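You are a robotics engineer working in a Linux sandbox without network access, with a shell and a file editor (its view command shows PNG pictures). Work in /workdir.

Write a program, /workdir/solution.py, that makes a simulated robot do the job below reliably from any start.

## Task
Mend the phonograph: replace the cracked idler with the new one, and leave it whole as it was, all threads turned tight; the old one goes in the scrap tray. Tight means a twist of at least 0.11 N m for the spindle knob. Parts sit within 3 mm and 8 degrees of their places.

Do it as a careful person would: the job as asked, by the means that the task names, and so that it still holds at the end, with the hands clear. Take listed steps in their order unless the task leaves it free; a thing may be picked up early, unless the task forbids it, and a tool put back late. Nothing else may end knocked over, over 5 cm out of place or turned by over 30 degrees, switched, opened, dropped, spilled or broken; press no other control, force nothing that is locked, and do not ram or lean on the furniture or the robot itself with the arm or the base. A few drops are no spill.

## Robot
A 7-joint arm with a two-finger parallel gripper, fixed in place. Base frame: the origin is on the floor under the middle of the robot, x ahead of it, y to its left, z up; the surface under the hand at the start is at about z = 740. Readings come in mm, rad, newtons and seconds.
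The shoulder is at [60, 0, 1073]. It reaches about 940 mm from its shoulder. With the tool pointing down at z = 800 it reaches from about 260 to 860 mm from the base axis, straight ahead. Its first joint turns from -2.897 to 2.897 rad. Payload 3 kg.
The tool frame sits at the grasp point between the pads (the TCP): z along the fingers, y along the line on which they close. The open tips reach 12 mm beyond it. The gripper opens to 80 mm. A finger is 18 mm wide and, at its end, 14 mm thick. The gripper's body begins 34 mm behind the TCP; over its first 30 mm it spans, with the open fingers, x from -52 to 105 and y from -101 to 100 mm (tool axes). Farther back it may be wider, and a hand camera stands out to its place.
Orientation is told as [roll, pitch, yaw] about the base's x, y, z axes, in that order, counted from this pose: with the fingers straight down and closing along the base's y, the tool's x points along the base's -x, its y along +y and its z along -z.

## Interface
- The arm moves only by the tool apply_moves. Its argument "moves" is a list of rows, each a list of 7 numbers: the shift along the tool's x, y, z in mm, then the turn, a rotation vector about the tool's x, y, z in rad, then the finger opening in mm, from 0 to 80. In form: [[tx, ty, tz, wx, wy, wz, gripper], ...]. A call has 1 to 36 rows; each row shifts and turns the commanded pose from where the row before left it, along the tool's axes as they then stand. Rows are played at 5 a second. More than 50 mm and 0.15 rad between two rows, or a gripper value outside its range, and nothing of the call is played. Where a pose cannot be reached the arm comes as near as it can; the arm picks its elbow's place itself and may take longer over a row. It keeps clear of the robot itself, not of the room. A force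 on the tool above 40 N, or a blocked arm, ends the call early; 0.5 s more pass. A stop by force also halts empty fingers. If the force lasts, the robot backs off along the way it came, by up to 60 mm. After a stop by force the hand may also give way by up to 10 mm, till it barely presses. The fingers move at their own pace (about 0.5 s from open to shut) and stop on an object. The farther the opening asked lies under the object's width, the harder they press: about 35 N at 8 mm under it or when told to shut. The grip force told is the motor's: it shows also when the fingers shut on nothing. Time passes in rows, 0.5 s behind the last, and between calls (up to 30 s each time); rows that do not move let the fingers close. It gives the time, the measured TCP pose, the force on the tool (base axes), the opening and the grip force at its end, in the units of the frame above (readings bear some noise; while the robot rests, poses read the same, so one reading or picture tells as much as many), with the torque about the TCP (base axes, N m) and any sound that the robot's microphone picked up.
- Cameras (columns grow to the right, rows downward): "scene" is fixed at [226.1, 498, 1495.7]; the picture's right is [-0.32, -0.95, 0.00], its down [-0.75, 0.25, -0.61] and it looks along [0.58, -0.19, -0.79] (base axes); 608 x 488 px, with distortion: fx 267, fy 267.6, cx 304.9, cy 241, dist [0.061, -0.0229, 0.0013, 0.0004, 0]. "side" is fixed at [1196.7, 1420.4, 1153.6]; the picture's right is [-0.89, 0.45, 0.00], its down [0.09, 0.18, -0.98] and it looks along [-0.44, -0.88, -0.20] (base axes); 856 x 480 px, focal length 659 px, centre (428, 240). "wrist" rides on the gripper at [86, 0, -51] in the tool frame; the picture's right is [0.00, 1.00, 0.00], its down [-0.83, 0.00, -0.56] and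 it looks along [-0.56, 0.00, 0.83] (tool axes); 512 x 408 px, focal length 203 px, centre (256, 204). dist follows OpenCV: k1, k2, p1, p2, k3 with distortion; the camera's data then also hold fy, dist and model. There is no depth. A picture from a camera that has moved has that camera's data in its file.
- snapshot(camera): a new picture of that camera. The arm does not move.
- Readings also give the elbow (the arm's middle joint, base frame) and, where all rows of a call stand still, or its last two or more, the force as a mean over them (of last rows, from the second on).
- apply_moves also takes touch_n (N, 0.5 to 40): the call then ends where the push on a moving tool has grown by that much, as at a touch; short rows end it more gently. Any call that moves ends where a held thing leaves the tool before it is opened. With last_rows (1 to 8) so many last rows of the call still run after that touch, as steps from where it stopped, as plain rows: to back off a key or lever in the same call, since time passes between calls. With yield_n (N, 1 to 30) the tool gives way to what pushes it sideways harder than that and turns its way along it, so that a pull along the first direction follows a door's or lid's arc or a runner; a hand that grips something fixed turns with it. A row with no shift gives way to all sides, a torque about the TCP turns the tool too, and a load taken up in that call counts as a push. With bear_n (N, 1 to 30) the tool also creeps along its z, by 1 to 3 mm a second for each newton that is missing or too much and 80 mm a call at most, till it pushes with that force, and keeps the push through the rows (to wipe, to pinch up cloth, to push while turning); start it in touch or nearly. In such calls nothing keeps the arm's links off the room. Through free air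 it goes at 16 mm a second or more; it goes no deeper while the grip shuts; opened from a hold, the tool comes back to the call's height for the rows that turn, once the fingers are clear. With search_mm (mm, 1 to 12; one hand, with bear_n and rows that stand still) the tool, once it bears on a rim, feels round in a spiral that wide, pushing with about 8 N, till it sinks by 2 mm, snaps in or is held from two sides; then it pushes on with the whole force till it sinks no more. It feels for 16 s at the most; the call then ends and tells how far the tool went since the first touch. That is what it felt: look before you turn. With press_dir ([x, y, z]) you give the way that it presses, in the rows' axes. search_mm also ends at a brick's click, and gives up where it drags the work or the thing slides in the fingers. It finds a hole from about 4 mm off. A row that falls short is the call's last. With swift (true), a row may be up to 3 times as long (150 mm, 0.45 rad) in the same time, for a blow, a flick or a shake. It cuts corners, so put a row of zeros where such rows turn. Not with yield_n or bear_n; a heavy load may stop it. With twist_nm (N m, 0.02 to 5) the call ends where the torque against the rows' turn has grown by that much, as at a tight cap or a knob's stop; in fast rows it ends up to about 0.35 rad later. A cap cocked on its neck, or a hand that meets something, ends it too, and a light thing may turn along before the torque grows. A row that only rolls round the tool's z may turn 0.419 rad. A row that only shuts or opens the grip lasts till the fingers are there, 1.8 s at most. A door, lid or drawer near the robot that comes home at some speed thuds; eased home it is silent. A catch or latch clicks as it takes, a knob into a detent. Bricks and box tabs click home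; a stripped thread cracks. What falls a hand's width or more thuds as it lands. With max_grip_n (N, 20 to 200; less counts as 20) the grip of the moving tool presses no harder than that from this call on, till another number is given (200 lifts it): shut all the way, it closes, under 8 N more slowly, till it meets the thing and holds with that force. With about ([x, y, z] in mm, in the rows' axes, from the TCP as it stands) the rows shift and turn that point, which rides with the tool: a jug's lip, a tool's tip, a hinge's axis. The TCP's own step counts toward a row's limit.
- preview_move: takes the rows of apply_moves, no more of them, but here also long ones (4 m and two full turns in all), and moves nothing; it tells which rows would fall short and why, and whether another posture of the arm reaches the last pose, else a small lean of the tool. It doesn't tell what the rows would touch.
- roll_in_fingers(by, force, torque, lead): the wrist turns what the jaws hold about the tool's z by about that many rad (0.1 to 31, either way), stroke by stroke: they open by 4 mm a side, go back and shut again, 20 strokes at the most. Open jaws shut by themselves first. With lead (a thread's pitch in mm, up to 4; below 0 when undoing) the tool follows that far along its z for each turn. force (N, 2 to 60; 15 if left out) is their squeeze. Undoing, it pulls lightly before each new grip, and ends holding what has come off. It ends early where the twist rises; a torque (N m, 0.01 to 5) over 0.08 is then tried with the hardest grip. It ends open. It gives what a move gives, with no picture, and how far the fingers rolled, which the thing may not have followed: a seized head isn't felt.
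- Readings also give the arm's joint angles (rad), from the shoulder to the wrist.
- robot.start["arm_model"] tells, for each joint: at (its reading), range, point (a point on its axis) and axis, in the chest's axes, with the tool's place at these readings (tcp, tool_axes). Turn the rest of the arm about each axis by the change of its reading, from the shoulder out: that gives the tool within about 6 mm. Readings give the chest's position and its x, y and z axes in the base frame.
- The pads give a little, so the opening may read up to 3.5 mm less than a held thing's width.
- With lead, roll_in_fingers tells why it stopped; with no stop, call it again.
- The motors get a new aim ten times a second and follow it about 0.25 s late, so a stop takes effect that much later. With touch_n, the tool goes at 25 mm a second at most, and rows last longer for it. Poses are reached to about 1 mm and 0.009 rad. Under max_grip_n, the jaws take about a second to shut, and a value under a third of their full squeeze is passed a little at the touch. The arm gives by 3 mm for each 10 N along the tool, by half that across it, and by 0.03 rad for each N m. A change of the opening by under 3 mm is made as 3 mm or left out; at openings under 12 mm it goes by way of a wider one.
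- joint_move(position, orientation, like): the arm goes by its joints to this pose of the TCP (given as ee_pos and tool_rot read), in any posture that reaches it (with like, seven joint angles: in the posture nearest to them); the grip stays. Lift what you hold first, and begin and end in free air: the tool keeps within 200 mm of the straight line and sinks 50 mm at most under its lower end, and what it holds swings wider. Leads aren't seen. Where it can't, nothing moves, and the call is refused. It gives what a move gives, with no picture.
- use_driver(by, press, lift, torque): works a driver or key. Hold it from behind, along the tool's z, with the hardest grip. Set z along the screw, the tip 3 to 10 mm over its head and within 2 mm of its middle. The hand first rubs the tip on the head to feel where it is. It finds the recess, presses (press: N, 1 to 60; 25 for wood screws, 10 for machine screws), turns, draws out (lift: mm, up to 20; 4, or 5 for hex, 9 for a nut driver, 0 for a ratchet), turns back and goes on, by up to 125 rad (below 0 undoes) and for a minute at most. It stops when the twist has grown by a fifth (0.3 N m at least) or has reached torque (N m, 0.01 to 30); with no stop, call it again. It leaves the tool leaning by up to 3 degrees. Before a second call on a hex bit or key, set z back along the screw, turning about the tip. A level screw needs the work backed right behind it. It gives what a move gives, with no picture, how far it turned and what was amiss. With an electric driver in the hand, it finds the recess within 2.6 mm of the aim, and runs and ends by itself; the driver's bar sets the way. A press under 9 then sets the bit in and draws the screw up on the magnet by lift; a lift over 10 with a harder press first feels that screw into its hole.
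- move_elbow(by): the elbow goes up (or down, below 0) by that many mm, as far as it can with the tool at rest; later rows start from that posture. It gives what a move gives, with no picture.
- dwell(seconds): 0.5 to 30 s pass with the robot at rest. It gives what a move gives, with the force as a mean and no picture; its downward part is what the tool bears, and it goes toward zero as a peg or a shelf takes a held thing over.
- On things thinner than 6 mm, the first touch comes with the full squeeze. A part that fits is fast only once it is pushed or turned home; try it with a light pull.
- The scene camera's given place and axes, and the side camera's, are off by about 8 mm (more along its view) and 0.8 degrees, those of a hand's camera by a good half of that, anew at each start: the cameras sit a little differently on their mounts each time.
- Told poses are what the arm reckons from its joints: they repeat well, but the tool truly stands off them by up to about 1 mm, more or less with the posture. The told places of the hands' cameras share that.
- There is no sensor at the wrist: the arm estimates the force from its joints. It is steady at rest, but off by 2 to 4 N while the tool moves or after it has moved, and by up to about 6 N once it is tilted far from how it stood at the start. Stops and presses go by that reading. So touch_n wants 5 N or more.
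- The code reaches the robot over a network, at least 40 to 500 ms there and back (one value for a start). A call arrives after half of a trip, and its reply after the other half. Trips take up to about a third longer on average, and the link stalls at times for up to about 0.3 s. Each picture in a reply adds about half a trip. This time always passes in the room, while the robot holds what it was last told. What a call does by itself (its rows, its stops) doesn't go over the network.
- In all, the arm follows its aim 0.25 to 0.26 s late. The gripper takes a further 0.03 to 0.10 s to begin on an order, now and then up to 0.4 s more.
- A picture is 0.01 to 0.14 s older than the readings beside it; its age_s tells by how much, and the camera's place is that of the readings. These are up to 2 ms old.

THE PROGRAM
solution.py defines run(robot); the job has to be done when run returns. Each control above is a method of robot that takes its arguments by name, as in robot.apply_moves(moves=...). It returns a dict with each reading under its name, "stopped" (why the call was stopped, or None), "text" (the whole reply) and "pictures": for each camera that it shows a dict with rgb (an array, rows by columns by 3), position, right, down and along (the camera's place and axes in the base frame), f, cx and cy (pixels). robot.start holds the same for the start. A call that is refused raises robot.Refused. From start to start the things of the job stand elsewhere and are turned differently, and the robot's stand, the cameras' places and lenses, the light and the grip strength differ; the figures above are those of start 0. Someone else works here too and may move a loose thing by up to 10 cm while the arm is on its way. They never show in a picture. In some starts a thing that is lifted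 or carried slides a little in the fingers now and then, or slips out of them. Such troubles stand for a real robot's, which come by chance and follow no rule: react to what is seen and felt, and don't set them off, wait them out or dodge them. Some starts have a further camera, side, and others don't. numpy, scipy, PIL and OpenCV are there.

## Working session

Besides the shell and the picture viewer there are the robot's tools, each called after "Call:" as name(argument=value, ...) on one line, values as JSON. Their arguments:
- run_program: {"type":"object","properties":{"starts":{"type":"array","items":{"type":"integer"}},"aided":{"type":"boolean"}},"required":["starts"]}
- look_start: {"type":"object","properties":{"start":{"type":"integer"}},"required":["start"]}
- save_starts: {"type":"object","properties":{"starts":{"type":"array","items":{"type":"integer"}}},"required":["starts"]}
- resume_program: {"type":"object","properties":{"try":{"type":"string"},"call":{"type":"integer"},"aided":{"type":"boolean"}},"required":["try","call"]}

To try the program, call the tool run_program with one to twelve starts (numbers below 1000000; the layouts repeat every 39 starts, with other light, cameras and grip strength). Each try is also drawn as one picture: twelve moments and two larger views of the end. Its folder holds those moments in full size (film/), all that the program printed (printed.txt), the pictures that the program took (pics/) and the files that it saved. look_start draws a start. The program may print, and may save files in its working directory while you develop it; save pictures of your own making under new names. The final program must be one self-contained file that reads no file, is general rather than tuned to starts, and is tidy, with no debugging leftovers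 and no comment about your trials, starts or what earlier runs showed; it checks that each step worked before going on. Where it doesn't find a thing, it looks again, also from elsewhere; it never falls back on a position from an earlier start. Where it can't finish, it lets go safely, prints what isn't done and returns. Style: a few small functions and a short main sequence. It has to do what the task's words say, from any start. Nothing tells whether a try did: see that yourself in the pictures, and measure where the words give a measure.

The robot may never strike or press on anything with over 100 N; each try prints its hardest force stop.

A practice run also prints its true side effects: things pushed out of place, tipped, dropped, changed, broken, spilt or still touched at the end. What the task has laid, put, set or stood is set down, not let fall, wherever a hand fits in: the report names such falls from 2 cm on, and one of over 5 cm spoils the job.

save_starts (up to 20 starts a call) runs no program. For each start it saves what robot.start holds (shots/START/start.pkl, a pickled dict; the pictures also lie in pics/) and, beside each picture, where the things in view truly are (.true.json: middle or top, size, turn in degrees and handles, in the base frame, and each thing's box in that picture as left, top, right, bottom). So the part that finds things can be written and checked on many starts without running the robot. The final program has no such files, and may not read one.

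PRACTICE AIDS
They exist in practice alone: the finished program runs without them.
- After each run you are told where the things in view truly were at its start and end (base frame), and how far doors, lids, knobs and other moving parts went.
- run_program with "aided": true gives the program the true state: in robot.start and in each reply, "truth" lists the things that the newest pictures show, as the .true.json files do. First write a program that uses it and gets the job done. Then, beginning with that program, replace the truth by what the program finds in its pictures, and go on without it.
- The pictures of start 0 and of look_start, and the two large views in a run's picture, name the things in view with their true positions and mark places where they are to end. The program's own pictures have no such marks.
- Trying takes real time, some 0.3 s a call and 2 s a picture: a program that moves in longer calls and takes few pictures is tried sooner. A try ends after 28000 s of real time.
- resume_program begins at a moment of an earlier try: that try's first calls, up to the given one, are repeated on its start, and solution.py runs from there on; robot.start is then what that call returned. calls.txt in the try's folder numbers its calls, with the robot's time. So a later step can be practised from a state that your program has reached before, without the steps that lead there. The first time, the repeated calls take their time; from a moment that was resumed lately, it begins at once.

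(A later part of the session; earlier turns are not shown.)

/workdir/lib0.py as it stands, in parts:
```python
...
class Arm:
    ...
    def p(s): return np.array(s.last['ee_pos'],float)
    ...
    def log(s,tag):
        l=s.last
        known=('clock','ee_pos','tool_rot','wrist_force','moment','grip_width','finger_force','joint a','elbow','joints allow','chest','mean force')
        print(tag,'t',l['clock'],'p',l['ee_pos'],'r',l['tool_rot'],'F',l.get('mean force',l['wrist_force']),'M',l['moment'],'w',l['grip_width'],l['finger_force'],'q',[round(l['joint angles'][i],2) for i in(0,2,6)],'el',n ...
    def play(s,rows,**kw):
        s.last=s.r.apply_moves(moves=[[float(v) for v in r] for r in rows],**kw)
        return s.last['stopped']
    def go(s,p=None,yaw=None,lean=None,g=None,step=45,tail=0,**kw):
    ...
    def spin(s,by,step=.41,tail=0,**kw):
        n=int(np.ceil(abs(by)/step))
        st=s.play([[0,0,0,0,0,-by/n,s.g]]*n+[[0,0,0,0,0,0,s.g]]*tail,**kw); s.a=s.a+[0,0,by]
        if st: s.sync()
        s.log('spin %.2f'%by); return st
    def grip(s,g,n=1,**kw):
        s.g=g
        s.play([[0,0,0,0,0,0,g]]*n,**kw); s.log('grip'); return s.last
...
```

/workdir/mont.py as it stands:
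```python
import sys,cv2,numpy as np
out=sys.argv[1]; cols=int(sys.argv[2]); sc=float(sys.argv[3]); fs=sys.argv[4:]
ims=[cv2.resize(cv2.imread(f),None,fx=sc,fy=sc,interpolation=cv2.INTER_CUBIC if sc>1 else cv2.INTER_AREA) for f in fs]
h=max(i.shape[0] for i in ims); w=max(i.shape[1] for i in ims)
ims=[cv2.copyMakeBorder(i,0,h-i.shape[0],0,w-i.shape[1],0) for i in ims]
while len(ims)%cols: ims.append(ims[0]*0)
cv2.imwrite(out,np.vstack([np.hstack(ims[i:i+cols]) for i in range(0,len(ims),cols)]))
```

Call:
resume_program(try="010_start0", call=170, aided=true)

```text
start 0: the program ran to its end; ended at 407 s after 24 calls; force stops 0; side effects: rp knob is still touched; picture: runs/011_start0/film.png
truly, at the start (base frame, mm): phonograph case middle [630.0, 284.0, 797.0], turned 94.0 degrees; new idler middle [667.0, 485.0, 753.0], turned 90.0 degrees; phonograph platter middle [628.0, 243.0, 814.0], turned 94.0 degrees; spindle knob middle [628.0, 243.0, 844.0], turned 94.0 degrees; scrap tray top [597.0, 605.0, 753.0], turned 90.0 degrees; phonograph leaflet middle [372.0, 275.0, 873.0], turned 90.0 degrees; project board middle [637.0, 275.0, 744.0], turned 90.0 degrees
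truly, at the end (base frame, mm): phonograph case middle [630.0, 284.0, 797.0], turned 94.0 degrees; new idler middle [666.0, 288.0, 797.0], turned 63.0 degrees; phonograph platter middle [628.0, 243.0, 814.0], turned 95.0 degrees; idler cap middle [667.0, 288.0, 808.0], turned 143.0 degrees; spindle knob middle [629.0, 244.0, 853.0], turned -82.0 degrees; cracked idler middle [603.0, 607.0, 757.0], turned 109.0 degrees; scrap tray top [597.0, 605.0, 753.0], turned 90.0 degrees; project board middle [637.0, 275.0, 744.0], turned 90.0 degrees; phonograph leaflet middle [363.0, 273.0, 873.0], turned 89.0 degrees; scrap tray middle [597.0, 605.0, 761.0], turned 90.0 degrees
47, -0.07, 0.38] el [ 243   87 1329] 
   truth [('phonograph platter', [627.0, 244.0, 884.0], [862.0, 905.0], 0, 94.0)]
go [627.3 244.2 835. ] 0.00 t 388.7 p [627.9, 244.2, 835.9] r [-0.002, 0.002, 0.003] F [0.9, 1.1, -2.2] M [-0.35, 0.1, 0.06] w 37.6 34.7 q [0.46, -0.05, 0.37] el [ 272  100 1301] ['stopped in row 14: TOUCH']
   truth [('phonograph platter', [628.0, 243.0, 815.0], [792.0, 837.0], 1, 95.0)]
grip t 390.2 p [627.1, 244.6, 836.2] r [-0.002, 0.0, 0.003] F [0.01, 0.69, -0.36] M [-0.26, -0.01, 0.08] w 59.5 0.1 q [0.46, -0.05, 0.38] el [ 271  100 1301] 
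go [627.3 244.2 895.9] 0.00 t 391.3 p [626.4, 244.3, 895.3] r [-0.002, 0.0, 0.003] F [0.8, 0.8, -1.4] M [-0.13, 0.13, 0.12] w 59.5 0.1 q [0.46, -0.06, 0.38] el [ 247   88 1326] 
   truth [('phonograph platter', [628.0, 243.0, 814.0], [793.0, 836.0], 0, 95.0)]
go [759.4  90.9 900. ] 0.00 t 393.4 p [759.5, 91.8, 899.4] r [0.0, 0.004, 0.003] F [-1.1, 0.2, -0.8] M [-0.14, -0.04, 0.0] w 59.5 0.0 q [0.21, -0.1, 0.08] el [ 317   47 1269] 
go [759.4  90.9 790. ] 0.00 t 394.7 p [759.5, 91.6, 790.1] r [0.0, 0.0, 0.002] F [-0.8, 1.8, 0.0] M [-0.21, -0.05, 0.2] w 59.5 0.0 q [0.2, -0.08, 0.08] el [ 348   51 1217] 
   truth [('spindle knob', [760.0, 90.0, 757.0], [749.0, 765.0], 0, -83.0)]
go [759.4  90.9 764. ] 0.00 t 396.4 p [758.8, 91.0, 763.0] r [0.0, 0.002, 0.002] F [-0.7, 1.4, -0.7] M [-0.17, -0.04, 0.17] w 59.5 0.0 q [0.19, -0.08, 0.08] el [ 356   52 1202] 
grip t 398.0 p [758.7, 91.0, 762.9] r [0.0, 0.002, 0.002] F [-0.76, 1.29, -0.96] M [-0.16, -0.04, 0.15] w 27.0 35.0 q [0.19, -0.08, 0.08] el [ 356   52 1202] 
go [759.4  90.9 790. ] 0.00 t 399.3 p [758.7, 91.3, 789.3] r [-0.002, 0.002, 0.002] F [-0.9, 2.5, -2.4] M [-0.39, -0.19, -0.03] w 27.0 34.7 q [0.2, -0.08, 0.08] el [ 348   51 1217] 
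go [759.4  90.9 890. ] 0.00 t 400.9 p [758.6, 91.4, 888.8] r [-0.002, 0.003, 0.002] F [-1.0, 0.2, -1.3] M [-0.24, 0.01, 0.1] w 27.0 34.9 q [0.2, -0.09, 0.09] el [ 320   46 1266] 
go [627.3 244.2 890. ] 0.00 t 403.4 p [626.8, 244.7, 890.0] r [-0.002, 0.001, 0.003] F [-0.3, 0.9, -2.7] M [-0.21, 0.0, -0.07] w 27.0 35.0 q [0.45, -0.04, 0.39] el [ 250   87 1324] 
   truth [('spindle knob', [629.0, 244.0, 884.0], [876.0, 892.0], 0, -82.0)]
go [627.3 244.2 845. ] 0.00 t 406.4 p [627.0, 245.0, 859.5] r [-0.002, 0.007, 0.004] F [-0.9, -0.4, -0.1] M [-0.21, 0.07, -0.13] w 27.0 34.7 q [0.44, -0.04, 0.39] el [ 263   93 1311] ['stopped in row 10: TOUCH']
   truth [('spindle knob', [629.0, 244.0, 853.0], [845.0, 861.0], 1, -82.0)]
```

```bash
cd /workdir; head -12 runs/011_start0/printed.txt | cut -c1-420; tail -3 runs/011_start0/calls.txt; cd runs/011_start0; python3 ../../mont.py /tmp/m1.png 3 1.0 e1.png e2.png e3.png e4.png e5.png e6.png
```

```text
go [ 6.297e+02 -7.000e-01  8.000e+02] 0.00 t 376.1 p [629.8, -0.3, 800.0] r [-0.002, 0.0, 0.003] F [-0.9, -0.3, -2.9] M [-0.07, -0.03, 0.0] w 37.6 35.5 q [0.17, -0.15, -0.12] el [ 288   25 1306] 
go [ 6.297e+02 -7.000e-01  8.100e+02] 0.00 t 377.0 p [629.6, -0.2, 809.7] r [-0.002, 0.002, 0.003] F [-0.6, 0.3, -4.0] M [-0.04, -0.05, 0.08] w 37.6 35.0 q [0.17, -0.16, -0.11] el [ 283   25 1311] 
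go [ 6.297e+02 -7.000e-01  8.300e+02] 0.00 t 378.1 p [630.3, -0.9, 830.0] r [-0.002, 0.0, 0.003] F [-0.2, 0.7, -4.4] M [-0.16, 0.05, -0.07] w 37.6 34.9 q [0.18, -0.17, -0.1] el [ 271   23 1321] 
go [ 6.297e+02 -7.000e-01  8.600e+02] 0.00 t 379.5 p [629.5, -0.6, 859.8] r [-0.002, 0.002, 0.003] F [-0.7, 2.0, -3.4] M [-0.31, -0.01, 0.01] w 37.6 34.6 q [0.18, -0.18, -0.09] el [ 255   21 1334] 
go [ 6.297e+02 -7.000e-01  9.050e+02] 0.00 t 381.2 p [629.8, -0.9, 904.6] r [-0.002, 0.002, 0.003] F [-0.3, 0.5, -5.2] M [-0.07, 0.07, 0.07] w 37.6 35.3 q [0.2, -0.2, -0.07] el [ 231   17 1351] 
go [627.3 244.2 905. ] 0.00 t 384.4 p [627.6, 245.2, 905.1] r [-0.002, -0.002, 0.003] F [1.2, 0.9, -3.3] M [-0.3, 0.27, 0.01] w 37.6 35.2 q [0.47, -0.07, 0.38] el [ 243   87 1329] 
   truth [('phonograph platter', [627.0, 244.0, 884.0], [862.0, 905.0], 0, 94.0)]
go [627.3 244.2 835. ] 0.00 t 388.7 p [627.9, 244.2, 835.9] r [-0.002, 0.002, 0.003] F [0.9, 1.1, -2.2] M [-0.35, 0.1, 0.06] w 37.6 34.7 q [0.46, -0.05, 0.37] el [ 272  100 1301] ['stopped in row 14: TOUCH']
   truth [('phonograph platter', [628.0, 243.0, 815.0], [792.0, 837.0], 1, 95.0)]
grip t 390.2 p [627.1, 244.6, 836.2] r [-0.002, 0.0, 0.003] F [0.01, 0.69, -0.36] M [-0.26, -0.01, 0.08] w 59.5 0.1 q [0.46, -0.05, 0.38] el [ 271  100 1301] 
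go [627.3 244.2 895.9] 0.00 t 391.3 p [626.4, 244.3, 895.3] r [-0.002, 0.0, 0.003] F [0.8, 0.8, -1.4] M [-0.13, 0.13, 0.12] w 59.5 0.1 q [0.46, -0.06, 0.38] el [ 247   88 1326] 
   truth [('phonograph platter', [628.0, 243.0, 814.0], [793.0, 836.0], 0, 95.0)]
192 403.6 s snapshot
193 406.4 s apply_moves
194 406.6 s snapshot
```

View /tmp/m1.png

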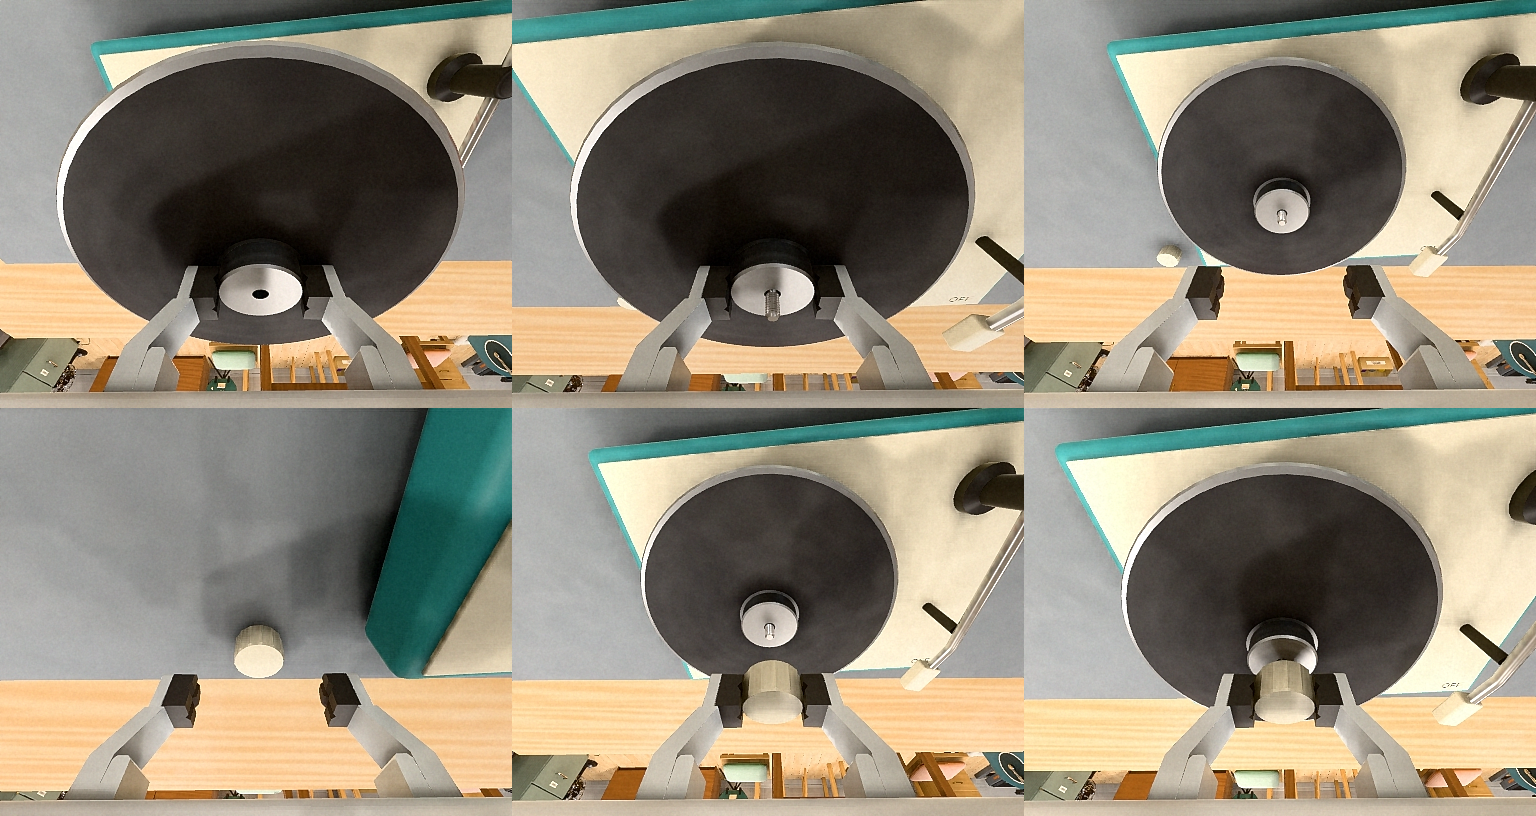

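```bash
cd /workdir && cat > t.py <<'EOF'
def run(robot):
    a=Arm(robot); a.g=0
    S=np.array([627.3,244.2,0])
    def T():
        r=robot.snapshot(camera='wrist'); print('   truth',[(t['name'][-7:],t['centre'],t['foot_top_z'],t['tilt'],t['yaw']) for t in r['truth'] if 'knob' in t['name'] or 'case' in t['name']])
    a.go(S+868*Z)
    a.spin(3.3)
    a.go(S+845*Z,step=3,touch_n=5); T()
    a.spin(-4.9,bear_n=5); T()
    for i in range(2):
        a.grip(38); T()
        a.spin(4.9)
        a.grip(0); T()
        a.play([[0,0,.08,0,0,.41,0]]*12); a.log('stroke'); T()
EOF
cat lib0.py t.py > solution.py
```

```text
(no output)
```

Call:
resume_program(try="011_start0", call=193, aided=true)

```text
start 0: the program ran to its end; ended at 436 s after 20 calls; force stops 0; side effects: rp knob is still touched; picture: runs/012_start0/film.png
truly, at the start (base frame, mm): phonograph case middle [630.0, 284.0, 797.0], turned 94.0 degrees; new idler middle [667.0, 485.0, 753.0], turned 90.0 degrees; phonograph platter middle [628.0, 243.0, 814.0], turned 94.0 degrees; spindle knob middle [628.0, 243.0, 844.0], turned 94.0 degrees; scrap tray top [597.0, 605.0, 753.0], turned 90.0 degrees; phonograph leaflet middle [372.0, 275.0, 873.0], turned 90.0 degrees; project board middle [637.0, 275.0, 744.0], turned 90.0 degrees
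truly, at the end (base frame, mm): phonograph case middle [630.0, 283.0, 797.0], turned 94.0 degrees; new idler middle [666.0, 288.0, 797.0], turned 63.0 degrees; phonograph platter middle [628.0, 243.0, 814.0], turned 98.0 degrees; idler cap middle [667.0, 288.0, 808.0], turned 143.0 degrees; spindle knob middle [628.0, 243.0, 848.0], turned -10.0 degrees; cracked idler middle [603.0, 607.0, 757.0], turned 109.0 degrees; scrap tray top [597.0, 605.0, 753.0], turned 90.0 degrees; project board middle [637.0, 275.0, 744.0], turned 90.0 degrees; phonograph leaflet middle [363.0, 273.0, 873.0], turned 89.0 degrees; scrap tray middle [597.0, 605.0, 761.0], turned 90.0 degrees
0.0, 283.0, 797.0], [749.0, 846.0], 0, 94.0), ('le knob', [627.0, 242.0, 854.0], [846.0, 862.0], 0, 116.0)]
spin -4.90 t 416.2 p [626.8, 244.7, 856.7] r [0.002, -0.001, -1.602] F [-3.7, 0.9, 2.8] M [-0.49, 0.06, -0.07] w 26.4 32.7 q [0.72, -0.32, 1.85] el [ 248  129 1307] 
   truth [('ph case', [630.0, 283.0, 797.0], [749.0, 846.0], 0, 94.0), ('le knob', [628.0, 243.0, 850.0], [842.0, 858.0], 0, -165.0)]
grip t 418.6 p [626.8, 244.7, 856.7] r [0.01, 0.0, -1.602] F [0.49, 1.64, -1.85] M [-0.29, 0.22, -0.03] w 38.4 0.0 q [0.72, -0.32, 1.85] el [ 247  129 1308] 
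   truth [('ph case', [630.0, 283.0, 797.0], [749.0, 846.0], 0, 94.0), ('le knob', [628.0, 243.0, 850.0], [842.0, 858.0], 0, -165.0)]
spin 4.90 t 422.0 p [626.8, 243.8, 854.4] r [0.002, 0.005, -2.969] F [0.1, 1.1, -1.0] M [-0.29, 0.11, -0.16] w 38.4 0.0 q [-0.16, 0.59, -2.59] el [ 299    8 1295] 
grip t 423.1 p [626.5, 244.1, 854.1] r [0.002, 0.005, -2.976] F [0.03, 2.27, -1.02] M [-0.24, 0.12, -0.05] w 26.8 35.1 q [-0.15, 0.59, -2.58] el [ 299    9 1295] 
   truth [('ph case', [630.0, 283.0, 797.0], [749.0, 846.0], 0, 94.0), ('le knob', [628.0, 243.0, 850.0], [842.0, 858.0], 0, -165.0)]
stroke t 426.6 p [626.6, 243.3, 852.3] r [0.002, -0.002, -1.623] F [-2.3, -3.1, -1.7] M [0.02, 0.06, 0.09] w 26.8 35.3 q [0.71, -0.32, 1.87] el [ 249  130 1305] 
   truth [('ph case', [630.0, 283.0, 797.0], [749.0, 846.0], 0, 94.0), ('le knob', [628.0, 243.0, 849.0], [841.0, 857.0], 0, -88.0)]
grip t 427.8 p [627.2, 244.5, 853.7] r [0.001, -0.002, -1.616] F [-0.81, -1.22, -1.57] M [-0.11, -0.12, 0.15] w 37.8 0.1 q [0.71, -0.31, 1.86] el [ 249  129 1306] 
   truth [('ph case', [630.0, 283.0, 797.0], [749.0, 846.0], 0, 94.0), ('le knob', [628.0, 243.0, 849.0], [841.0, 857.0], 0, -88.0)]
spin 4.90 t 431.2 p [627.0, 244.4, 852.9] r [0.004, 0.005, -2.99] F [-0.1, 1.6, -1.6] M [-0.2, 0.14, 0.0] w 37.8 0.0 q [-0.16, 0.59, -2.56] el [ 300    9 1294] 
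grip t 432.3 p [627.1, 244.0, 852.8] r [0.002, 0.004, -2.999] F [0.36, 1.71, -1.38] M [-0.29, 0.08, 0.05] w 27.2 34.8 q [-0.16, 0.59, -2.56] el [ 300    9 1294] 
   truth [('ph case', [630.0, 283.0, 797.0], [749.0, 846.0], 0, 94.0), ('le knob', [628.0, 243.0, 849.0], [841.0, 857.0], 0, -88.0)]
stroke t 435.7 p [626.8, 243.6, 851.2] r [0.0, 0.0, -1.635] F [-4.5, -1.0, -0.7] M [-0.2, -0.16, -0.08] w 27.2 34.6 q [0.7, -0.31, 1.88] el [ 250  129 1305] 
   truth [('ph case', [630.0, 283.0, 797.0], [749.0, 846.0], 0, 94.0), ('le knob', [628.0, 243.0, 848.0], [840.0, 856.0], 0, -10.0)]
```

```bash
cd /workdir; head -6 runs/012_start0/printed.txt | cut -c1-420; tail -22 runs/012_start0/calls.txt; cat > t.py <<'EOF'
def run(robot):
    a=Arm(robot); a.g=0
    def T():
        r=robot.snapshot(camera='wrist'); print('   truth',[(t['name'][-7:],t['centre'],t['foot_top_z'],t['tilt'],t['yaw']) for t in r['truth'] if 'knob' in t['name'] or 'case' in t['name'] or 'plat' in t['name']])
    for i in range(7):
        a.play([[0,0,0,0,0,0,38]]*1+[[0,0,0,0,0,-.41,38]]*12+[[0,0,0,0,0,0,38]]); a.log('back')
        a.grip(0)
        st=a.play([[0,0,.08,0,0,.41,0]]*12,twist_nm=0.2); a.log('stroke'); T()
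        if st: break
    print(a.last['text'])
EOF
cat lib0.py t.py > solution.py
```

```text
go [627.3 244.2 868. ] 0.01 t 407.4 p [627.0, 243.5, 868.0] r [-0.002, 0.005, 0.005] F [-0.2, 0.4, -0.3] M [-0.18, 0.01, -0.06] w 27.0 34.6 q [0.44, -0.04, 0.38] el [ 259   91 1315] 
spin 3.30 t 410.2 p [627.3, 243.8, 868.1] r [-0.003, 0.002, -2.981] F [-1.3, 1.0, -1.8] M [-0.37, 0.0, 0.13] w 26.4 33.0 q [-0.13, 0.56, -2.62] el [ 291   14 1304] 
go [627.3 244.2 845. ] 3.30 t 411.8 p [627.5, 244.2, 860.7] r [-0.002, 0.003, -2.981] F [-0.4, 0.8, -0.3] M [-0.29, 0.18, -0.04] w 26.4 33.1 q [-0.13, 0.56, -2.61] el [ 294   14 1300] ['stopped in row 4: TOUCH']
   truth [('ph case', [630.0, 283.0, 797.0], [749.0, 846.0], 0, 94.0), ('le knob', [627.0, 242.0, 854.0], [846.0, 862.0], 0, 116.0)]
spin -4.90 t 416.2 p [626.8, 244.7, 856.7] r [0.002, -0.001, -1.602] F [-3.7, 0.9, 2.8] M [-0.49, 0.06, -0.07] w 26.4 32.7 q [0.72, -0.32, 1.85] el [ 248  129 1307] 
   truth [('ph case', [630.0, 283.0, 797.0], [749.0, 846.0], 0, 94.0), ('le knob', [628.0, 243.0, 850.0], [842.0, 858.0], 0, -165.0)]
192 403.6 s snapshot
193 406.5 s apply_moves
194 407.4 s apply_moves
195 410.2 s apply_moves
196 411.8 s apply_moves
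197 412.0 s snapshot
198 416.2 s apply_moves
199 416.5 s snapshot
200 418.6 s apply_moves
201 418.8 s snapshot
202 422.0 s apply_moves
203 423.1 s apply_moves
204 423.4 s snapshot
205 426.6 s apply_moves
206 426.8 s snapshot
207 427.8 s apply_moves
208 428.0 s snapshot
209 431.2 s apply_moves
210 432.3 s apply_moves
211 432.5 s snapshot
212 435.7 s apply_moves
213 436.0 s snapshot
```

Call:
resume_program(try="012_start0", call=212, aided=true)

```text
start 0: the program ran to its end; ended at 446 s after 4 calls; force stops 0; side effects: rp knob is still touched; picture: runs/013_start0/film.png
truly, at the start (base frame, mm): phonograph case middle [630.0, 284.0, 797.0], turned 94.0 degrees; new idler middle [667.0, 485.0, 753.0], turned 90.0 degrees; phonograph platter middle [628.0, 243.0, 814.0], turned 94.0 degrees; spindle knob middle [628.0, 243.0, 844.0], turned 94.0 degrees; scrap tray top [597.0, 605.0, 753.0], turned 90.0 degrees; phonograph leaflet middle [372.0, 275.0, 873.0], turned 90.0 degrees; project board middle [637.0, 275.0, 744.0], turned 90.0 degrees
truly, at the end (base frame, mm): phonograph case middle [630.0, 283.0, 797.0], turned 94.0 degrees; phonograph platter middle [628.0, 243.0, 814.0], turned 98.0 degrees; spindle knob middle [628.0, 243.0, 847.0], turned 63.0 degrees; cracked idler middle [603.0, 607.0, 757.0], turned 109.0 degrees; scrap tray top [597.0, 605.0, 753.0], turned 90.0 degrees; project board middle [637.0, 275.0, 744.0], turned 90.0 degrees; phonograph leaflet middle [363.0, 273.0, 873.0], turned 89.0 degrees; scrap tray middle [597.0, 605.0, 761.0], turned 90.0 degrees
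back t 439.2 p [626.6, 243.6, 851.6] r [0.002, 0.003, -2.995] F [-1.7, 0.1, -1.6] M [0.01, -0.07, -0.08] w 38.0 0.1 q [-0.14, 0.57, -2.57] el [ 299   11 1295] 
grip t 440.4 p [626.8, 243.9, 851.9] r [0.002, 0.003, -2.997] F [-1.24, 0.79, -1.11] M [0.01, 0.02, -0.04] w 27.2 35.0 q [-0.14, 0.57, -2.57] el [ 299   12 1295] 
stroke t 445.5 p [627.2, 243.0, 850.1] r [0.004, -0.002, -1.641] F [-2.5, 2.3, -1.0] M [-0.52, -0.17, 0.1] w 27.2 35.2 q [0.71, -0.31, 1.89] el [ 250  130 1305] ['stopped in row 12: the torque grew by the amount asked; the commanded pose is now the measured one']
   truth [('ph case', [630.0, 283.0, 797.0], [749.0, 846.0], 0, 94.0), ('platter', [628.0, 243.0, 814.0], [793.0, 836.0], 0, 98.0), ('le knob', [628.0, 243.0, 847.0], [839.0, 855.0], 0, 63.0)]
clock: 445.5
ee_pos: [627.2, 243.0, 850.1]
tool_rot: [0.004, -0.002, -1.641]
wrist_force: [-2.5, 2.3, -1.0]
moment: [-0.52, -0.17, 0.1]
grip_width: 27.2
finger_force: 35.2
joint angles: [0.707, 0.536, -0.311, 1.96, 0.246, 0.679, 1.887]
elbow: [249.9, 130.1, 1305.1]
joints allow a turn about the tool's z of: [0.524, -6.283]
chest position: [-0.2, -0.0, 1073.1]
chest axes: [[1.0, 0.0, 0.0], [0.0, 1.0, 0.0], [0.0, 0.0, 1.0]]
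stopped in row 12: the torque grew by the amount asked; the commanded pose is now the measured one
```

```bash
cd /workdir; cat runs/013_start0/printed.txt | cut -c1-330; tail -12 runs/013_start0/calls.txt
```

```text
back t 439.2 p [626.6, 243.6, 851.6] r [0.002, 0.003, -2.995] F [-1.7, 0.1, -1.6] M [0.01, -0.07, -0.08] w 38.0 0.1 q [-0.14, 0.57, -2.57] el [ 299   11 1295] 
grip t 440.4 p [626.8, 243.9, 851.9] r [0.002, 0.003, -2.997] F [-1.24, 0.79, -1.11] M [0.01, 0.02, -0.04] w 27.2 35.0 q [-0.14, 0.57, -2.57] el [ 299   12 1295] 
stroke t 445.5 p [627.2, 243.0, 850.1] r [0.004, -0.002, -1.641] F [-2.5, 2.3, -1.0] M [-0.52, -0.17, 0.1] w 27.2 35.2 q [0.71, -0.31, 1.89] el [ 250  130 1305] ['stopped in row 12: the torque grew by the amount asked; the commanded pose is now the measured one']
   truth [('ph case', [630.0, 283.0, 797.0], [749.0, 846.0], 0, 94.0), ('platter', [628.0, 243.0, 814.0], [793.0, 836.0], 0, 98.0), ('le knob', [628.0, 243.0, 847.0], [839.0, 855.0], 0, 63.0)]
clock: 445.5
ee_pos: [627.2, 243.0, 850.1]
tool_rot: [0.004, -0.002, -1.641]
wrist_force: [-2.5, 2.3, -1.0]
moment: [-0.52, -0.17, 0.1]
grip_width: 27.2
finger_force: 35.2
joint angles: [0.707, 0.536, -0.311, 1.96, 0.246, 0.679, 1.887]
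elbow: [249.9, 130.1, 1305.1]
joints allow a turn about the tool's z of: [0.524, -6.283]
chest position: [-0.2, -0.0, 1073.1]
chest axes: [[1.0, 0.0, 0.0], [0.0, 1.0, 0.0], [0.0, 0.0, 1.0]]
stopped in row 12: the torque grew by the amount asked; the commanded pose is now the measured one
205 426.0 s apply_moves
206 426.2 s snapshot
207 427.4 s apply_moves
208 427.6 s snapshot
209 430.8 s apply_moves
210 431.9 s apply_moves
211 432.1 s snapshot
212 435.6 s apply_moves
213 439.2 s apply_moves
214 440.4 s apply_moves
215 445.5 s apply_moves
216 445.7 s snapshot
```

```bash
cd /workdir && cat > t.py <<'EOF'
def run(robot):
    a=Arm(robot); a.g=0
    def T():
        r=robot.snapshot(camera='wrist'); print('   truth',[(t['name'][-7:],t['centre'],t['foot_top_z'],t['tilt'],t['yaw']) for t in r['truth'] if 'knob' in t['name'] or 'case' in t['name'] or 'plat' in t['name']])
    for i in range(7):
        a.play([[0,0,0,0,0,0,38]]*1+[[0,0,0,0,0,-.41,38]]*12+[[0,0,0,0,0,0,38]]); a.log('back')
        a.grip(0)
        st=a.play([[0,0,.08,0,0,.41,0]]*12,twist_nm=0.4); a.log('stroke'); T()
        if st: break
    print(a.last['text'])
    a.last=robot.dwell(seconds=.5); a.log('dwell')
EOF
cat lib0.py t.py > solution.py
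```

```text
(no output)
```

Call:
resume_program(try="013_start0", call=215, aided=true)

```text
start 0: the program ran to its end; ended at 506 s after 29 calls; force stops 0; side effects: rp platter is still touched; picture: runs/014_start0/film.png
truly, at the start (base frame, mm): phonograph case middle [630.0, 284.0, 797.0], turned 94.0 degrees; new idler middle [667.0, 485.0, 753.0], turned 90.0 degrees; phonograph platter middle [628.0, 243.0, 814.0], turned 94.0 degrees; spindle knob middle [628.0, 243.0, 844.0], turned 94.0 degrees; scrap tray top [597.0, 605.0, 753.0], turned 90.0 degrees; phonograph leaflet middle [372.0, 275.0, 873.0], turned 90.0 degrees; project board middle [637.0, 275.0, 744.0], turned 90.0 degrees
truly, at the end (base frame, mm): phonograph case middle [630.0, 283.0, 797.0], turned 94.0 degrees; phonograph platter middle [628.0, 243.0, 814.0], turned -129.0 degrees; spindle knob middle [628.0, 242.0, 846.0], turned -140.0 degrees; cracked idler middle [603.0, 607.0, 757.0], turned 109.0 degrees; scrap tray top [597.0, 605.0, 753.0], turned 90.0 degrees; project board middle [637.0, 275.0, 744.0], turned 90.0 degrees; phonograph leaflet middle [363.0, 273.0, 873.0], turned 89.0 degrees; scrap tray middle [597.0, 605.0, 761.0], turned 90.0 degrees
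-2.55] el [ 304    8 1290] 
grip t 485.0 p [627.3, 243.5, 845.1] r [0.005, 0.002, -3.0] F [-0.54, -0.05, -1.06] M [-0.08, -0.1, 0.08] w 35.9 34.8 q [-0.15, 0.59, -2.55] el [ 304    8 1290] 
stroke t 488.1 p [626.6, 243.3, 843.8] r [0.003, -0.004, -1.637] F [-1.1, -0.3, -1.0] M [-0.24, 0.06, 0.03] w 35.9 34.9 q [0.7, -0.3, 1.89] el [ 253  131 1302] 
   truth [('ph case', [630.0, 283.0, 797.0], [749.0, 846.0], 0, 94.0), ('platter', [628.0, 242.0, 814.0], [793.0, 836.0], 0, 15.0), ('le knob', [628.0, 242.0, 846.0], [838.0, 854.0], 0, -140.0)]
back t 492.0 p [626.6, 243.5, 844.3] r [0.005, 0.003, -2.997] F [0.2, 1.8, -1.1] M [-0.17, 0.12, 0.01] w 38.0 0.3 q [-0.16, 0.59, -2.54] el [ 304    7 1289] 
grip t 493.1 p [626.7, 243.4, 844.3] r [0.005, 0.004, -3.0] F [0.57, 1.44, -1.32] M [-0.19, 0.12, 0.04] w 37.4 34.7 q [-0.16, 0.59, -2.54] el [ 304    7 1290] 
stroke t 496.4 p [626.9, 243.7, 842.3] r [0.003, -0.002, -1.637] F [-0.3, 0.9, 0.0] M [-0.22, 0.03, -0.03] w 37.4 34.7 q [0.7, -0.3, 1.88] el [ 254  131 1301] 
   truth [('ph case', [630.0, 283.0, 797.0], [749.0, 846.0], 0, 94.0), ('platter', [628.0, 243.0, 814.0], [793.0, 836.0], 0, 143.0), ('le knob', [628.0, 242.0, 846.0], [838.0, 854.0], 0, -140.0)]
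back t 500.2 p [626.4, 243.7, 842.5] r [0.0, 0.003, -3.0] F [-0.7, -0.1, -1.2] M [0.02, 0.01, -0.03] w 38.5 0.1 q [-0.16, 0.59, -2.54] el [ 305    6 1289] 
grip t 501.4 p [626.5, 243.7, 842.6] r [0.0, 0.003, -3.002] F [-1.05, -0.51, -0.84] M [0.03, 0.0, 0.01] w 36.1 35.1 q [-0.16, 0.59, -2.54] el [ 305    6 1289] 
stroke t 504.5 p [627.1, 243.3, 841.7] r [-0.002, -0.001, -1.637] F [-1.3, -0.4, -1.2] M [-0.15, -0.13, 0.08] w 35.9 34.3 q [0.7, -0.3, 1.88] el [ 255  131 1300] 
   truth [('ph case', [630.0, 283.0, 797.0], [749.0, 846.0], 0, 94.0), ('platter', [628.0, 243.0, 814.0], [793.0, 836.0], 0, -129.0), ('le knob', [628.0, 242.0, 846.0], [838.0, 854.0], 0, -140.0)]
clock: 504.5
ee_pos: [627.1, 243.3, 841.7]
tool_rot: [-0.002, -0.001, -1.637]
wrist_force: [-1.3, -0.4, -1.2]
moment: [-0.15, -0.13, 0.08]
grip_width: 35.9
finger_force: 34.3
joint angles: [0.696, 0.553, -0.298, 1.955, 0.251, 0.67, 1.878]
elbow: [255.0, 131.3, 1300.0]
joints allow a turn about the tool's z of: [0.524, -6.283]
chest position: [-0.2, -0.0, 1073.1]
chest axes: [[1.0, 0.0001, 0.0], [-0.0001, 1.0, 0.0001], [0.0, -0.0001, 1.0]]
dwell t 506.1 p [627.1, 243.3, 841.8] r [0.0, -0.002, -1.634] F [-1.0, -0.16, -1.16] M [-0.1, -0.13, 0.09] w 35.9 35.0 q [0.69, -0.3, 1.88] el [ 255  131 1300]
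```

```bash
cd /workdir; cat runs/014_start0/printed.txt | cut -c1-330; tail -12 runs/014_start0/calls.txt
```

```text
back t 449.2 p [626.6, 243.0, 849.6] r [0.004, 0.003, -2.995] F [-0.2, 1.1, -0.8] M [-0.19, 0.03, 0.13] w 38.2 0.1 q [-0.17, 0.6, -2.55] el [ 302    6 1292] 
grip t 450.3 p [626.7, 243.6, 849.9] r [0.004, 0.003, -2.995] F [0.52, 2.19, -0.88] M [-0.24, 0.17, -0.03] w 27.9 35.0 q [-0.17, 0.6, -2.55] el [ 302    7 1292] 
stroke t 453.4 p [627.1, 242.6, 848.1] r [0.002, -0.002, -1.641] F [0.6, -0.3, -1.2] M [-0.17, 0.32, 0.09] w 27.9 35.2 q [0.68, -0.29, 1.9] el [ 253  127 1304] 
   truth [('ph case', [630.0, 283.0, 797.0], [749.0, 846.0], 0, 94.0), ('platter', [628.0, 243.0, 814.0], [793.0, 836.0], 0, 98.0), ('le knob', [628.0, 243.0, 847.0], [839.0, 855.0], 0, 140.0)]
back t 457.5 p [626.5, 243.4, 848.8] r [0.003, 0.005, -2.998] F [-0.6, 0.3, -0.6] M [-0.19, -0.18, -0.02] w 38.0 0.1 q [-0.16, 0.59, -2.55] el [ 302    8 1292] 
grip t 458.7 p [627.2, 243.6, 849.2] r [0.003, 0.005, -3.0] F [-1.38, 1.25, -0.51] M [-0.15, 0.01, -0.1] w 27.3 35.1 q [-0.16, 0.59, -2.55] el [ 302    8 1292] 
stroke t 462.2 p [626.9, 243.1, 847.6] r [0.0, -0.002, -1.643] F [-1.5, -0.1, -0.1] M [-0.15, -0.13, -0.14] w 27.2 35.5 q [0.69, -0.29, 1.89] el [ 253  128 1304] 
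   truth [('ph case', [630.0, 283.0, 797.0], [749.0, 846.0], 0, 94.0), ('platter', [628.0, 243.0, 814.0], [793.0, 836.0], 0, 74.0), ('le knob', [628.0, 242.0, 846.0], [838.0, 854.0], 0, -141.0)]
back t 466.2 p [626.8, 243.3, 847.3] r [0.0, 0.003, -2.997] F [0.6, 0.4, -1.7] M [-0.3, 0.19, -0.04] w 38.2 0.0 q [-0.16, 0.59, -2.56] el [ 303    7 1291] 
grip t 467.4 p [626.8, 243.3, 847.3] r [0.0, 0.003, -3.0] F [-0.12, -0.22, -1.49] M [-0.1, 0.22, 0.05] w 35.9 34.7 q [-0.16, 0.59, -2.55] el [ 303    7 1291] 
stroke t 470.5 p [627.2, 242.8, 845.7] r [0.002, -0.001, -1.643] F [-0.1, 0.0, -1.1] M [-0.2, 0.0, 0.0] w 35.9 35.1 q [0.69, -0.3, 1.89] el [ 253  129 1303] 
   truth [('ph case', [630.0, 283.0, 797.0], [749.0, 846.0], 0, 94.0), ('platter', [628.0, 243.0, 815.0], [793.0, 836.0], 0, 158.0), ('le knob', [628.0, 242.0, 846.0], [838.0, 854.0], 0, -140.0)]
back t 474.3 p [626.8, 243.4, 846.1] r [0.005, 0.005, -2.999] F [-1.1, 1.4, -2.1] M [-0.17, 0.01, 0.02] w 38.0 0.1 q [-0.16, 0.59, -2.54] el [ 303    7 1291] 
grip t 475.4 p [626.8, 243.3, 846.0] r [0.005, 0.005, -3.0] F [-1.19, 0.78, -2.26] M [-0.12, -0.02, 0.02] w 37.3 33.4 q [-0.16, 0.59, -2.54] el [ 303    7 1291] 
stroke t 479.3 p [627.0, 243.2, 844.6] r [0.004, -0.004, -1.634] F [-1.0, 1.5, -0.9] M [-0.33, -0.09, -0.09] w 37.3 33.5 q [0.69, -0.29, 1.88] el [ 253  129 1302] 
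   truth [('ph case', [630.0, 283.0, 797.0], [749.0, 846.0], 0, 94.0), ('platter', [628.0, 242.0, 815.0], [793.0, 836.0], 0, -71.0), ('le knob', [628.0, 242.0, 846.0], [838.0, 854.0], 0, -140.0)]
back t 483.9 p [627.3, 243.6, 845.0] r [0.005, 0.0, -3.0] F [-0.4, 0.1, -1.1] M [-0.1, -0.08, 0.07] w 38.4 0.0 q [-0.15, 0.59, -2.55] el [ 304    8 1290] 
grip t 485.0 p [627.3, 243.5, 845.1] r [0.005, 0.002, -3.0] F [-0.54, -0.05, -1.06] M [-0.08, -0.1, 0.08] w 35.9 34.8 q [-0.15, 0.59, -2.55] el [ 304    8 1290] 
stroke t 488.1 p [626.6, 243.3, 843.8] r [0.003, -0.004, -1.637] F [-1.1, -0.3, -1.0] M [-0.24, 0.06, 0.03] w 35.9 34.9 q [0.7, -0.3, 1.89] el [ 253  131 1302] 
   truth [('ph case', [630.0, 283.0, 797.0], [749.0, 846.0], 0, 94.0), ('platter', [628.0, 242.0, 814.0], [793.0, 836.0], 0, 15.0), ('le knob', [628.0, 242.0, 846.0], [838.0, 854.0], 0, -140.0)]
back t 492.0 p [626.6, 243.5, 844.3] r [0.005, 0.003, -2.997] F [0.2, 1.8, -1.1] M [-0.17, 0.12, 0.01] w 38.0 0.3 q [-0.16, 0.59, -2.54] el [ 304    7 1289] 
grip t 493.1 p [626.7, 243.4, 844.3] r [0.005, 0.004, -3.0] F [0.57, 1.44, -1.32] M [-0.19, 0.12, 0.04] w 37.4 34.7 q [-0.16, 0.59, -2.54] el [ 304    7 1290] 
stroke t 496.4 p [626.9, 243.7, 842.3] r [0.003, -0.002, -1.637] F [-0.3, 0.9, 0.0] M [-0.22, 0.03, -0.03] w 37.4 34.7 q [0.7, -0.3, 1.88] el [ 254  131 1301] 
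   truth [('ph case', [630.0, 283.0, 797.0], [749.0, 846.0], 0, 94.0), ('platter', [628.0, 243.0, 814.0], [793.0, 836.0], 0, 143.0), ('le knob', [628.0, 242.0, 846.0], [838.0, 854.0], 0, -140.0)]
back t 500.2 p [626.4, 243.7, 842.5] r [0.0, 0.003, -3.0] F [-0.7, -0.1, -1.2] M [0.02, 0.01, -0.03] w 38.5 0.1 q [-0.16, 0.59, -2.54] el [ 305    6 1289] 
grip t 501.4 p [626.5, 243.7, 842.6] r [0.0, 0.003, -3.002] F [-1.05, -0.51, -0.84] M [0.03, 0.0, 0.01] w 36.1 35.1 q [-0.16, 0.59, -2.54] el [ 305    6 1289] 
stroke t 504.5 p [627.1, 243.3, 841.7] r [-0.002, -0.001, -1.637] F [-1.3, -0.4, -1.2] M [-0.15, -0.13, 0.08] w 35.9 34.3 q [0.7, -0.3, 1.88] el [ 255  131 1300] 
   truth [('ph case', [630.0, 283.0, 797.0], [749.0, 846.0], 0, 94.0), ('platter', [628.0, 243.0, 814.0], [793.0, 836.0], 0, -129.0), ('le knob', [628.0, 242.0, 846.0], [838.0, 854.0], 0, -140.0)]
clock: 504.5
ee_pos: [627.1, 243.3, 841.7]
tool_rot: [-0.002, -0.001, -1.637]
wrist_force: [-1.3, -0.4, -1.2]
moment: [-0.15, -0.13, 0.08]
grip_width: 35.9
finger_force: 34.3
joint angles: [0.696, 0.553, -0.298, 1.955, 0.251, 0.67, 1.878]
elbow: [255.0, 131.3, 1300.0]
joints allow a turn about the tool's z of: [0.524, -6.283]
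chest position: [-0.2, -0.0, 1073.1]
chest axes: [[1.0, 0.0001, 0.0], [-0.0001, 1.0, 0.0001], [0.0, -0.0001, 1.0]]
dwell t 506.1 p [627.1, 243.3, 841.8] r [0.0, -0.002, -1.634] F [-1.0, -0.16, -1.16] M [-0.1, -0.13, 0.09] w 35.9 35.0 q [0.69, -0.3, 1.88] el [ 255  131 1300] 
233 485.0 s apply_moves
234 488.1 s apply_moves
235 488.4 s snapshot
236 492.0 s apply_moves
237 493.1 s apply_moves
238 496.4 s apply_moves
239 496.6 s snapshot
240 500.2 s apply_moves
241 501.4 s apply_moves
242 504.5 s apply_moves
243 504.8 s snapshot
244 506.1 s dwell
```

```bash
cd /workdir && cat > t.py <<'EOF'
def run(robot):
    a=Arm(robot); a.g=0
    def T():
        r=robot.snapshot(camera='wrist'); print('   truth',[(t['name'][-7:],t['centre'],t['foot_top_z'],t['tilt'],t['yaw']) for t in r['truth'] if 'knob' in t['name'] or 'case' in t['name'] or 'plat' in t['name']])
    for i in range(6):
        a.play([[0,0,-(851-a.p[2]),0,0,0,38]]*1+[[0,0,0,0,0,-.41,38]]*12+[[0,0,0,0,0,0,38]]); a.log('back')
        a.grip(0)
        st=a.play([[0,0,.04,0,0,.41,0]]*12,twist_nm=0.4); a.log('stroke'); T()
        if st: break
    print(a.last['text'])
    a.last=robot.dwell(seconds=.5); a.log('dwell')
EOF
cat lib0.py t.py > solution.py
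```

```text
(no output)
```

Call:
resume_program(try="013_start0", call=215, aided=true)

```text
start 0: the program ran to its end; ended at 484 s after 17 calls; force stops 0; side effects: rp knob is still touched; picture: runs/015_start0/film.png
truly, at the start (base frame, mm): phonograph case middle [630.0, 284.0, 797.0], turned 94.0 degrees; new idler middle [667.0, 485.0, 753.0], turned 90.0 degrees; phonograph platter middle [628.0, 243.0, 814.0], turned 94.0 degrees; spindle knob middle [628.0, 243.0, 844.0], turned 94.0 degrees; scrap tray top [597.0, 605.0, 753.0], turned 90.0 degrees; phonograph leaflet middle [372.0, 275.0, 873.0], turned 90.0 degrees; project board middle [637.0, 275.0, 744.0], turned 90.0 degrees
truly, at the end (base frame, mm): phonograph case middle [630.0, 283.0, 797.0], turned 94.0 degrees; phonograph platter middle [628.0, 242.0, 814.0], turned 98.0 degrees; spindle knob middle [628.0, 242.0, 845.0], turned 96.0 degrees; cracked idler middle [603.0, 607.0, 757.0], turned 109.0 degrees; scrap tray top [597.0, 605.0, 753.0], turned 90.0 degrees; project board middle [637.0, 275.0, 744.0], turned 90.0 degrees; phonograph leaflet middle [363.0, 273.0, 873.0], turned 89.0 degrees; scrap tray middle [597.0, 605.0, 761.0], turned 90.0 degrees
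9 1294] 
stroke t 463.5 p [627.1, 243.3, 850.8] r [0.002, 0.0, -1.637] F [-0.5, 0.6, -3.4] M [-0.15, 0.07, -0.09] w 26.9 35.3 q [0.71, -0.31, 1.88] el [ 250  130 1305] 
   truth [('ph case', [630.0, 283.0, 797.0], [749.0, 846.0], 0, 94.0), ('platter', [628.0, 243.0, 814.0], [793.0, 836.0], 0, 98.0), ('le knob', [628.0, 242.0, 846.0], [838.0, 854.0], 0, -140.0)]
back t 468.1 p [627.1, 243.2, 852.6] r [0.0, 0.0, -3.0] F [0.7, 0.2, 1.1] M [-0.15, 0.07, 0.03] w 38.0 0.0 q [-0.16, 0.59, -2.56] el [ 300    8 1294] 
grip t 469.3 p [627.1, 243.5, 852.7] r [0.002, 0.0, -3.002] F [0.63, 0.55, 1.01] M [-0.27, -0.01, 0.01] w 26.8 34.7 q [-0.15, 0.59, -2.56] el [ 300    9 1294] 
stroke t 473.2 p [626.9, 242.9, 850.7] r [-0.002, -0.003, -1.633] F [0.2, 0.9, -7.3] M [-0.24, -0.02, -0.09] w 26.7 34.6 q [0.72, -0.32, 1.87] el [ 250  130 1304] 
   truth [('ph case', [630.0, 283.0, 797.0], [749.0, 846.0], 0, 94.0), ('platter', [628.0, 243.0, 814.0], [793.0, 836.0], 0, 98.0), ('le knob', [628.0, 242.0, 845.0], [837.0, 853.0], 0, -61.0)]
back t 478.8 p [626.8, 242.9, 853.2] r [0.002, 0.004, -3.0] F [-0.7, 1.6, -0.7] M [-0.29, -0.06, -0.13] w 37.7 0.1 q [-0.15, 0.58, -2.56] el [ 299   10 1295] 
grip t 479.9 p [626.8, 243.5, 853.7] r [0.003, 0.004, -2.999] F [-0.26, 3.18, -0.17] M [-0.38, -0.02, -0.09] w 26.4 34.7 q [-0.15, 0.58, -2.56] el [ 299   10 1295] 
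stroke t 482.8 p [626.9, 243.2, 852.2] r [0.002, -0.003, -0.407] F [-1.5, -0.2, -1.9] M [0.05, -0.23, -0.05] w 27.0 35.1 q [0.5, -0.1, 0.76] el [ 262  102 1309] ['stopped in row 10: the torque grew by the amount asked; the commanded pose is now the measured one']
   truth [('ph case', [630.0, 283.0, 797.0], [749.0, 846.0], 0, 94.0), ('platter', [628.0, 242.0, 814.0], [793.0, 836.0], 0, 98.0), ('le knob', [628.0, 242.0, 845.0], [836.0, 853.0], 0, 96.0)]
clock: 482.8
ee_pos: [626.9, 243.2, 852.2]
tool_rot: [0.002, -0.003, -0.407]
wrist_force: [-1.5, -0.2, -1.9]
moment: [0.05, -0.23, -0.05]
grip_width: 27.0
finger_force: 35.1
joint angles: [0.504, 0.51, -0.101, 1.965, 0.077, 0.667, 0.761]
elbow: [261.9, 102.1, 1308.9]
joints allow a turn about the tool's z of: [1.92, -5.061]
chest position: [-0.2, -0.0, 1073.1]
chest axes: [[1.0, 0.0, 0.0], [0.0, 1.0, 0.0], [0.0, 0.0, 1.0]]
stopped in row 10: the torque grew by the amount asked; the commanded pose is now the measured one
dwell t 484.4 p [626.9, 243.2, 852.2] r [0.0, -0.004, -0.405] F [-1.28, 0.06, -1.64] M [0.08, -0.2, -0.09] w 27.0 34.5 q [0.5, -0.1, 0.76] el [ 262  102 1309]
```

```bash
cd /workdir; cat runs/015_start0/printed.txt | cut -c1-330 | head -20; tail -22 runs/015_start0/calls.txt
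```

```text
back t 449.0 p [626.9, 243.0, 851.2] r [0.002, 0.0, -2.995] F [-2.1, 0.3, -1.7] M [-0.16, -0.15, 0.03] w 38.2 0.1 q [-0.17, 0.6, -2.56] el [ 302    6 1293] 
grip t 450.1 p [627.0, 243.4, 851.2] r [0.002, 0.0, -2.997] F [-2.03, 0.91, -1.92] M [-0.06, -0.23, 0.07] w 27.3 35.0 q [-0.17, 0.6, -2.56] el [ 302    7 1293] 
stroke t 453.9 p [627.2, 242.8, 849.5] r [0.002, -0.004, -1.636] F [0.2, 1.3, -5.1] M [-0.24, 0.06, 0.04] w 27.3 35.2 q [0.71, -0.31, 1.88] el [ 251  130 1304] 
   truth [('ph case', [630.0, 283.0, 797.0], [749.0, 846.0], 0, 94.0), ('platter', [628.0, 243.0, 814.0], [793.0, 836.0], 0, 98.0), ('le knob', [628.0, 243.0, 847.0], [839.0, 855.0], 0, 142.0)]
back t 458.5 p [627.3, 243.2, 852.7] r [0.005, 0.0, -2.997] F [-0.2, -0.5, -0.1] M [-0.1, 0.08, 0.0] w 38.4 0.1 q [-0.16, 0.59, -2.56] el [ 301    8 1294] 
grip t 459.6 p [627.2, 243.6, 852.8] r [0.005, 0.0, -2.998] F [-0.11, 0.37, -0.44] M [-0.12, 0.01, 0.01] w 26.9 35.1 q [-0.16, 0.59, -2.56] el [ 301    9 1294] 
stroke t 463.5 p [627.1, 243.3, 850.8] r [0.002, 0.0, -1.637] F [-0.5, 0.6, -3.4] M [-0.15, 0.07, -0.09] w 26.9 35.3 q [0.71, -0.31, 1.88] el [ 250  130 1305] 
   truth [('ph case', [630.0, 283.0, 797.0], [749.0, 846.0], 0, 94.0), ('platter', [628.0, 243.0, 814.0], [793.0, 836.0], 0, 98.0), ('le knob', [628.0, 242.0, 846.0], [838.0, 854.0], 0, -140.0)]
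back t 468.1 p [627.1, 243.2, 852.6] r [0.0, 0.0, -3.0] F [0.7, 0.2, 1.1] M [-0.15, 0.07, 0.03] w 38.0 0.0 q [-0.16, 0.59, -2.56] el [ 300    8 1294] 
grip t 469.3 p [627.1, 243.5, 852.7] r [0.002, 0.0, -3.002] F [0.63, 0.55, 1.01] M [-0.27, -0.01, 0.01] w 26.8 34.7 q [-0.15, 0.59, -2.56] el [ 300    9 1294] 
stroke t 473.2 p [626.9, 242.9, 850.7] r [-0.002, -0.003, -1.633] F [0.2, 0.9, -7.3] M [-0.24, -0.02, -0.09] w 26.7 34.6 q [0.72, -0.32, 1.87] el [ 250  130 1304] 
   truth [('ph case', [630.0, 283.0, 797.0], [749.0, 846.0], 0, 94.0), ('platter', [628.0, 243.0, 814.0], [793.0, 836.0], 0, 98.0), ('le knob', [628.0, 242.0, 845.0], [837.0, 853.0], 0, -61.0)]
back t 478.8 p [626.8, 242.9, 853.2] r [0.002, 0.004, -3.0] F [-0.7, 1.6, -0.7] M [-0.29, -0.06, -0.13] w 37.7 0.1 q [-0.15, 0.58, -2.56] el [ 299   10 1295] 
grip t 479.9 p [626.8, 243.5, 853.7] r [0.003, 0.004, -2.999] F [-0.26, 3.18, -0.17] M [-0.38, -0.02, -0.09] w 26.4 34.7 q [-0.15, 0.58, -2.56] el [ 299   10 1295] 
stroke t 482.8 p [626.9, 243.2, 852.2] r [0.002, -0.003, -0.407] F [-1.5, -0.2, -1.9] M [0.05, -0.23, -0.05] w 27.0 35.1 q [0.5, -0.1, 0.76] el [ 262  102 1309] ['stopped in row 10: the torque grew by the amount asked; the commanded pose is now the measured one']
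   truth [('ph case', [630.0, 283.0, 797.0], [749.0, 846.0], 0, 94.0), ('platter', [628.0, 242.0, 814.0], [793.0, 836.0], 0, 98.0), ('le knob', [628.0, 242.0, 845.0], [836.0, 853.0], 0, 96.0)]
clock: 482.8
ee_pos: [626.9, 243.2, 852.2]
tool_rot: [0.002, -0.003, -0.407]
wrist_force: [-1.5, -0.2, -1.9]
211 432.1 s snapshot
212 435.6 s apply_moves
213 439.2 s apply_moves
214 440.4 s apply_moves
215 445.5 s apply_moves
216 449.0 s apply_moves
217 450.1 s apply_moves
218 453.9 s apply_moves
219 454.1 s snapshot
220 458.5 s apply_moves
221 459.6 s apply_moves
222 463.5 s apply_moves
223 463.7 s snapshot
224 468.1 s apply_moves
225 469.3 s apply_moves
226 473.2 s apply_moves
227 473.4 s snapshot
228 478.8 s apply_moves
229 479.9 s apply_moves
230 482.8 s apply_moves
231 483.0 s snapshot
232 484.4 s dwell
```

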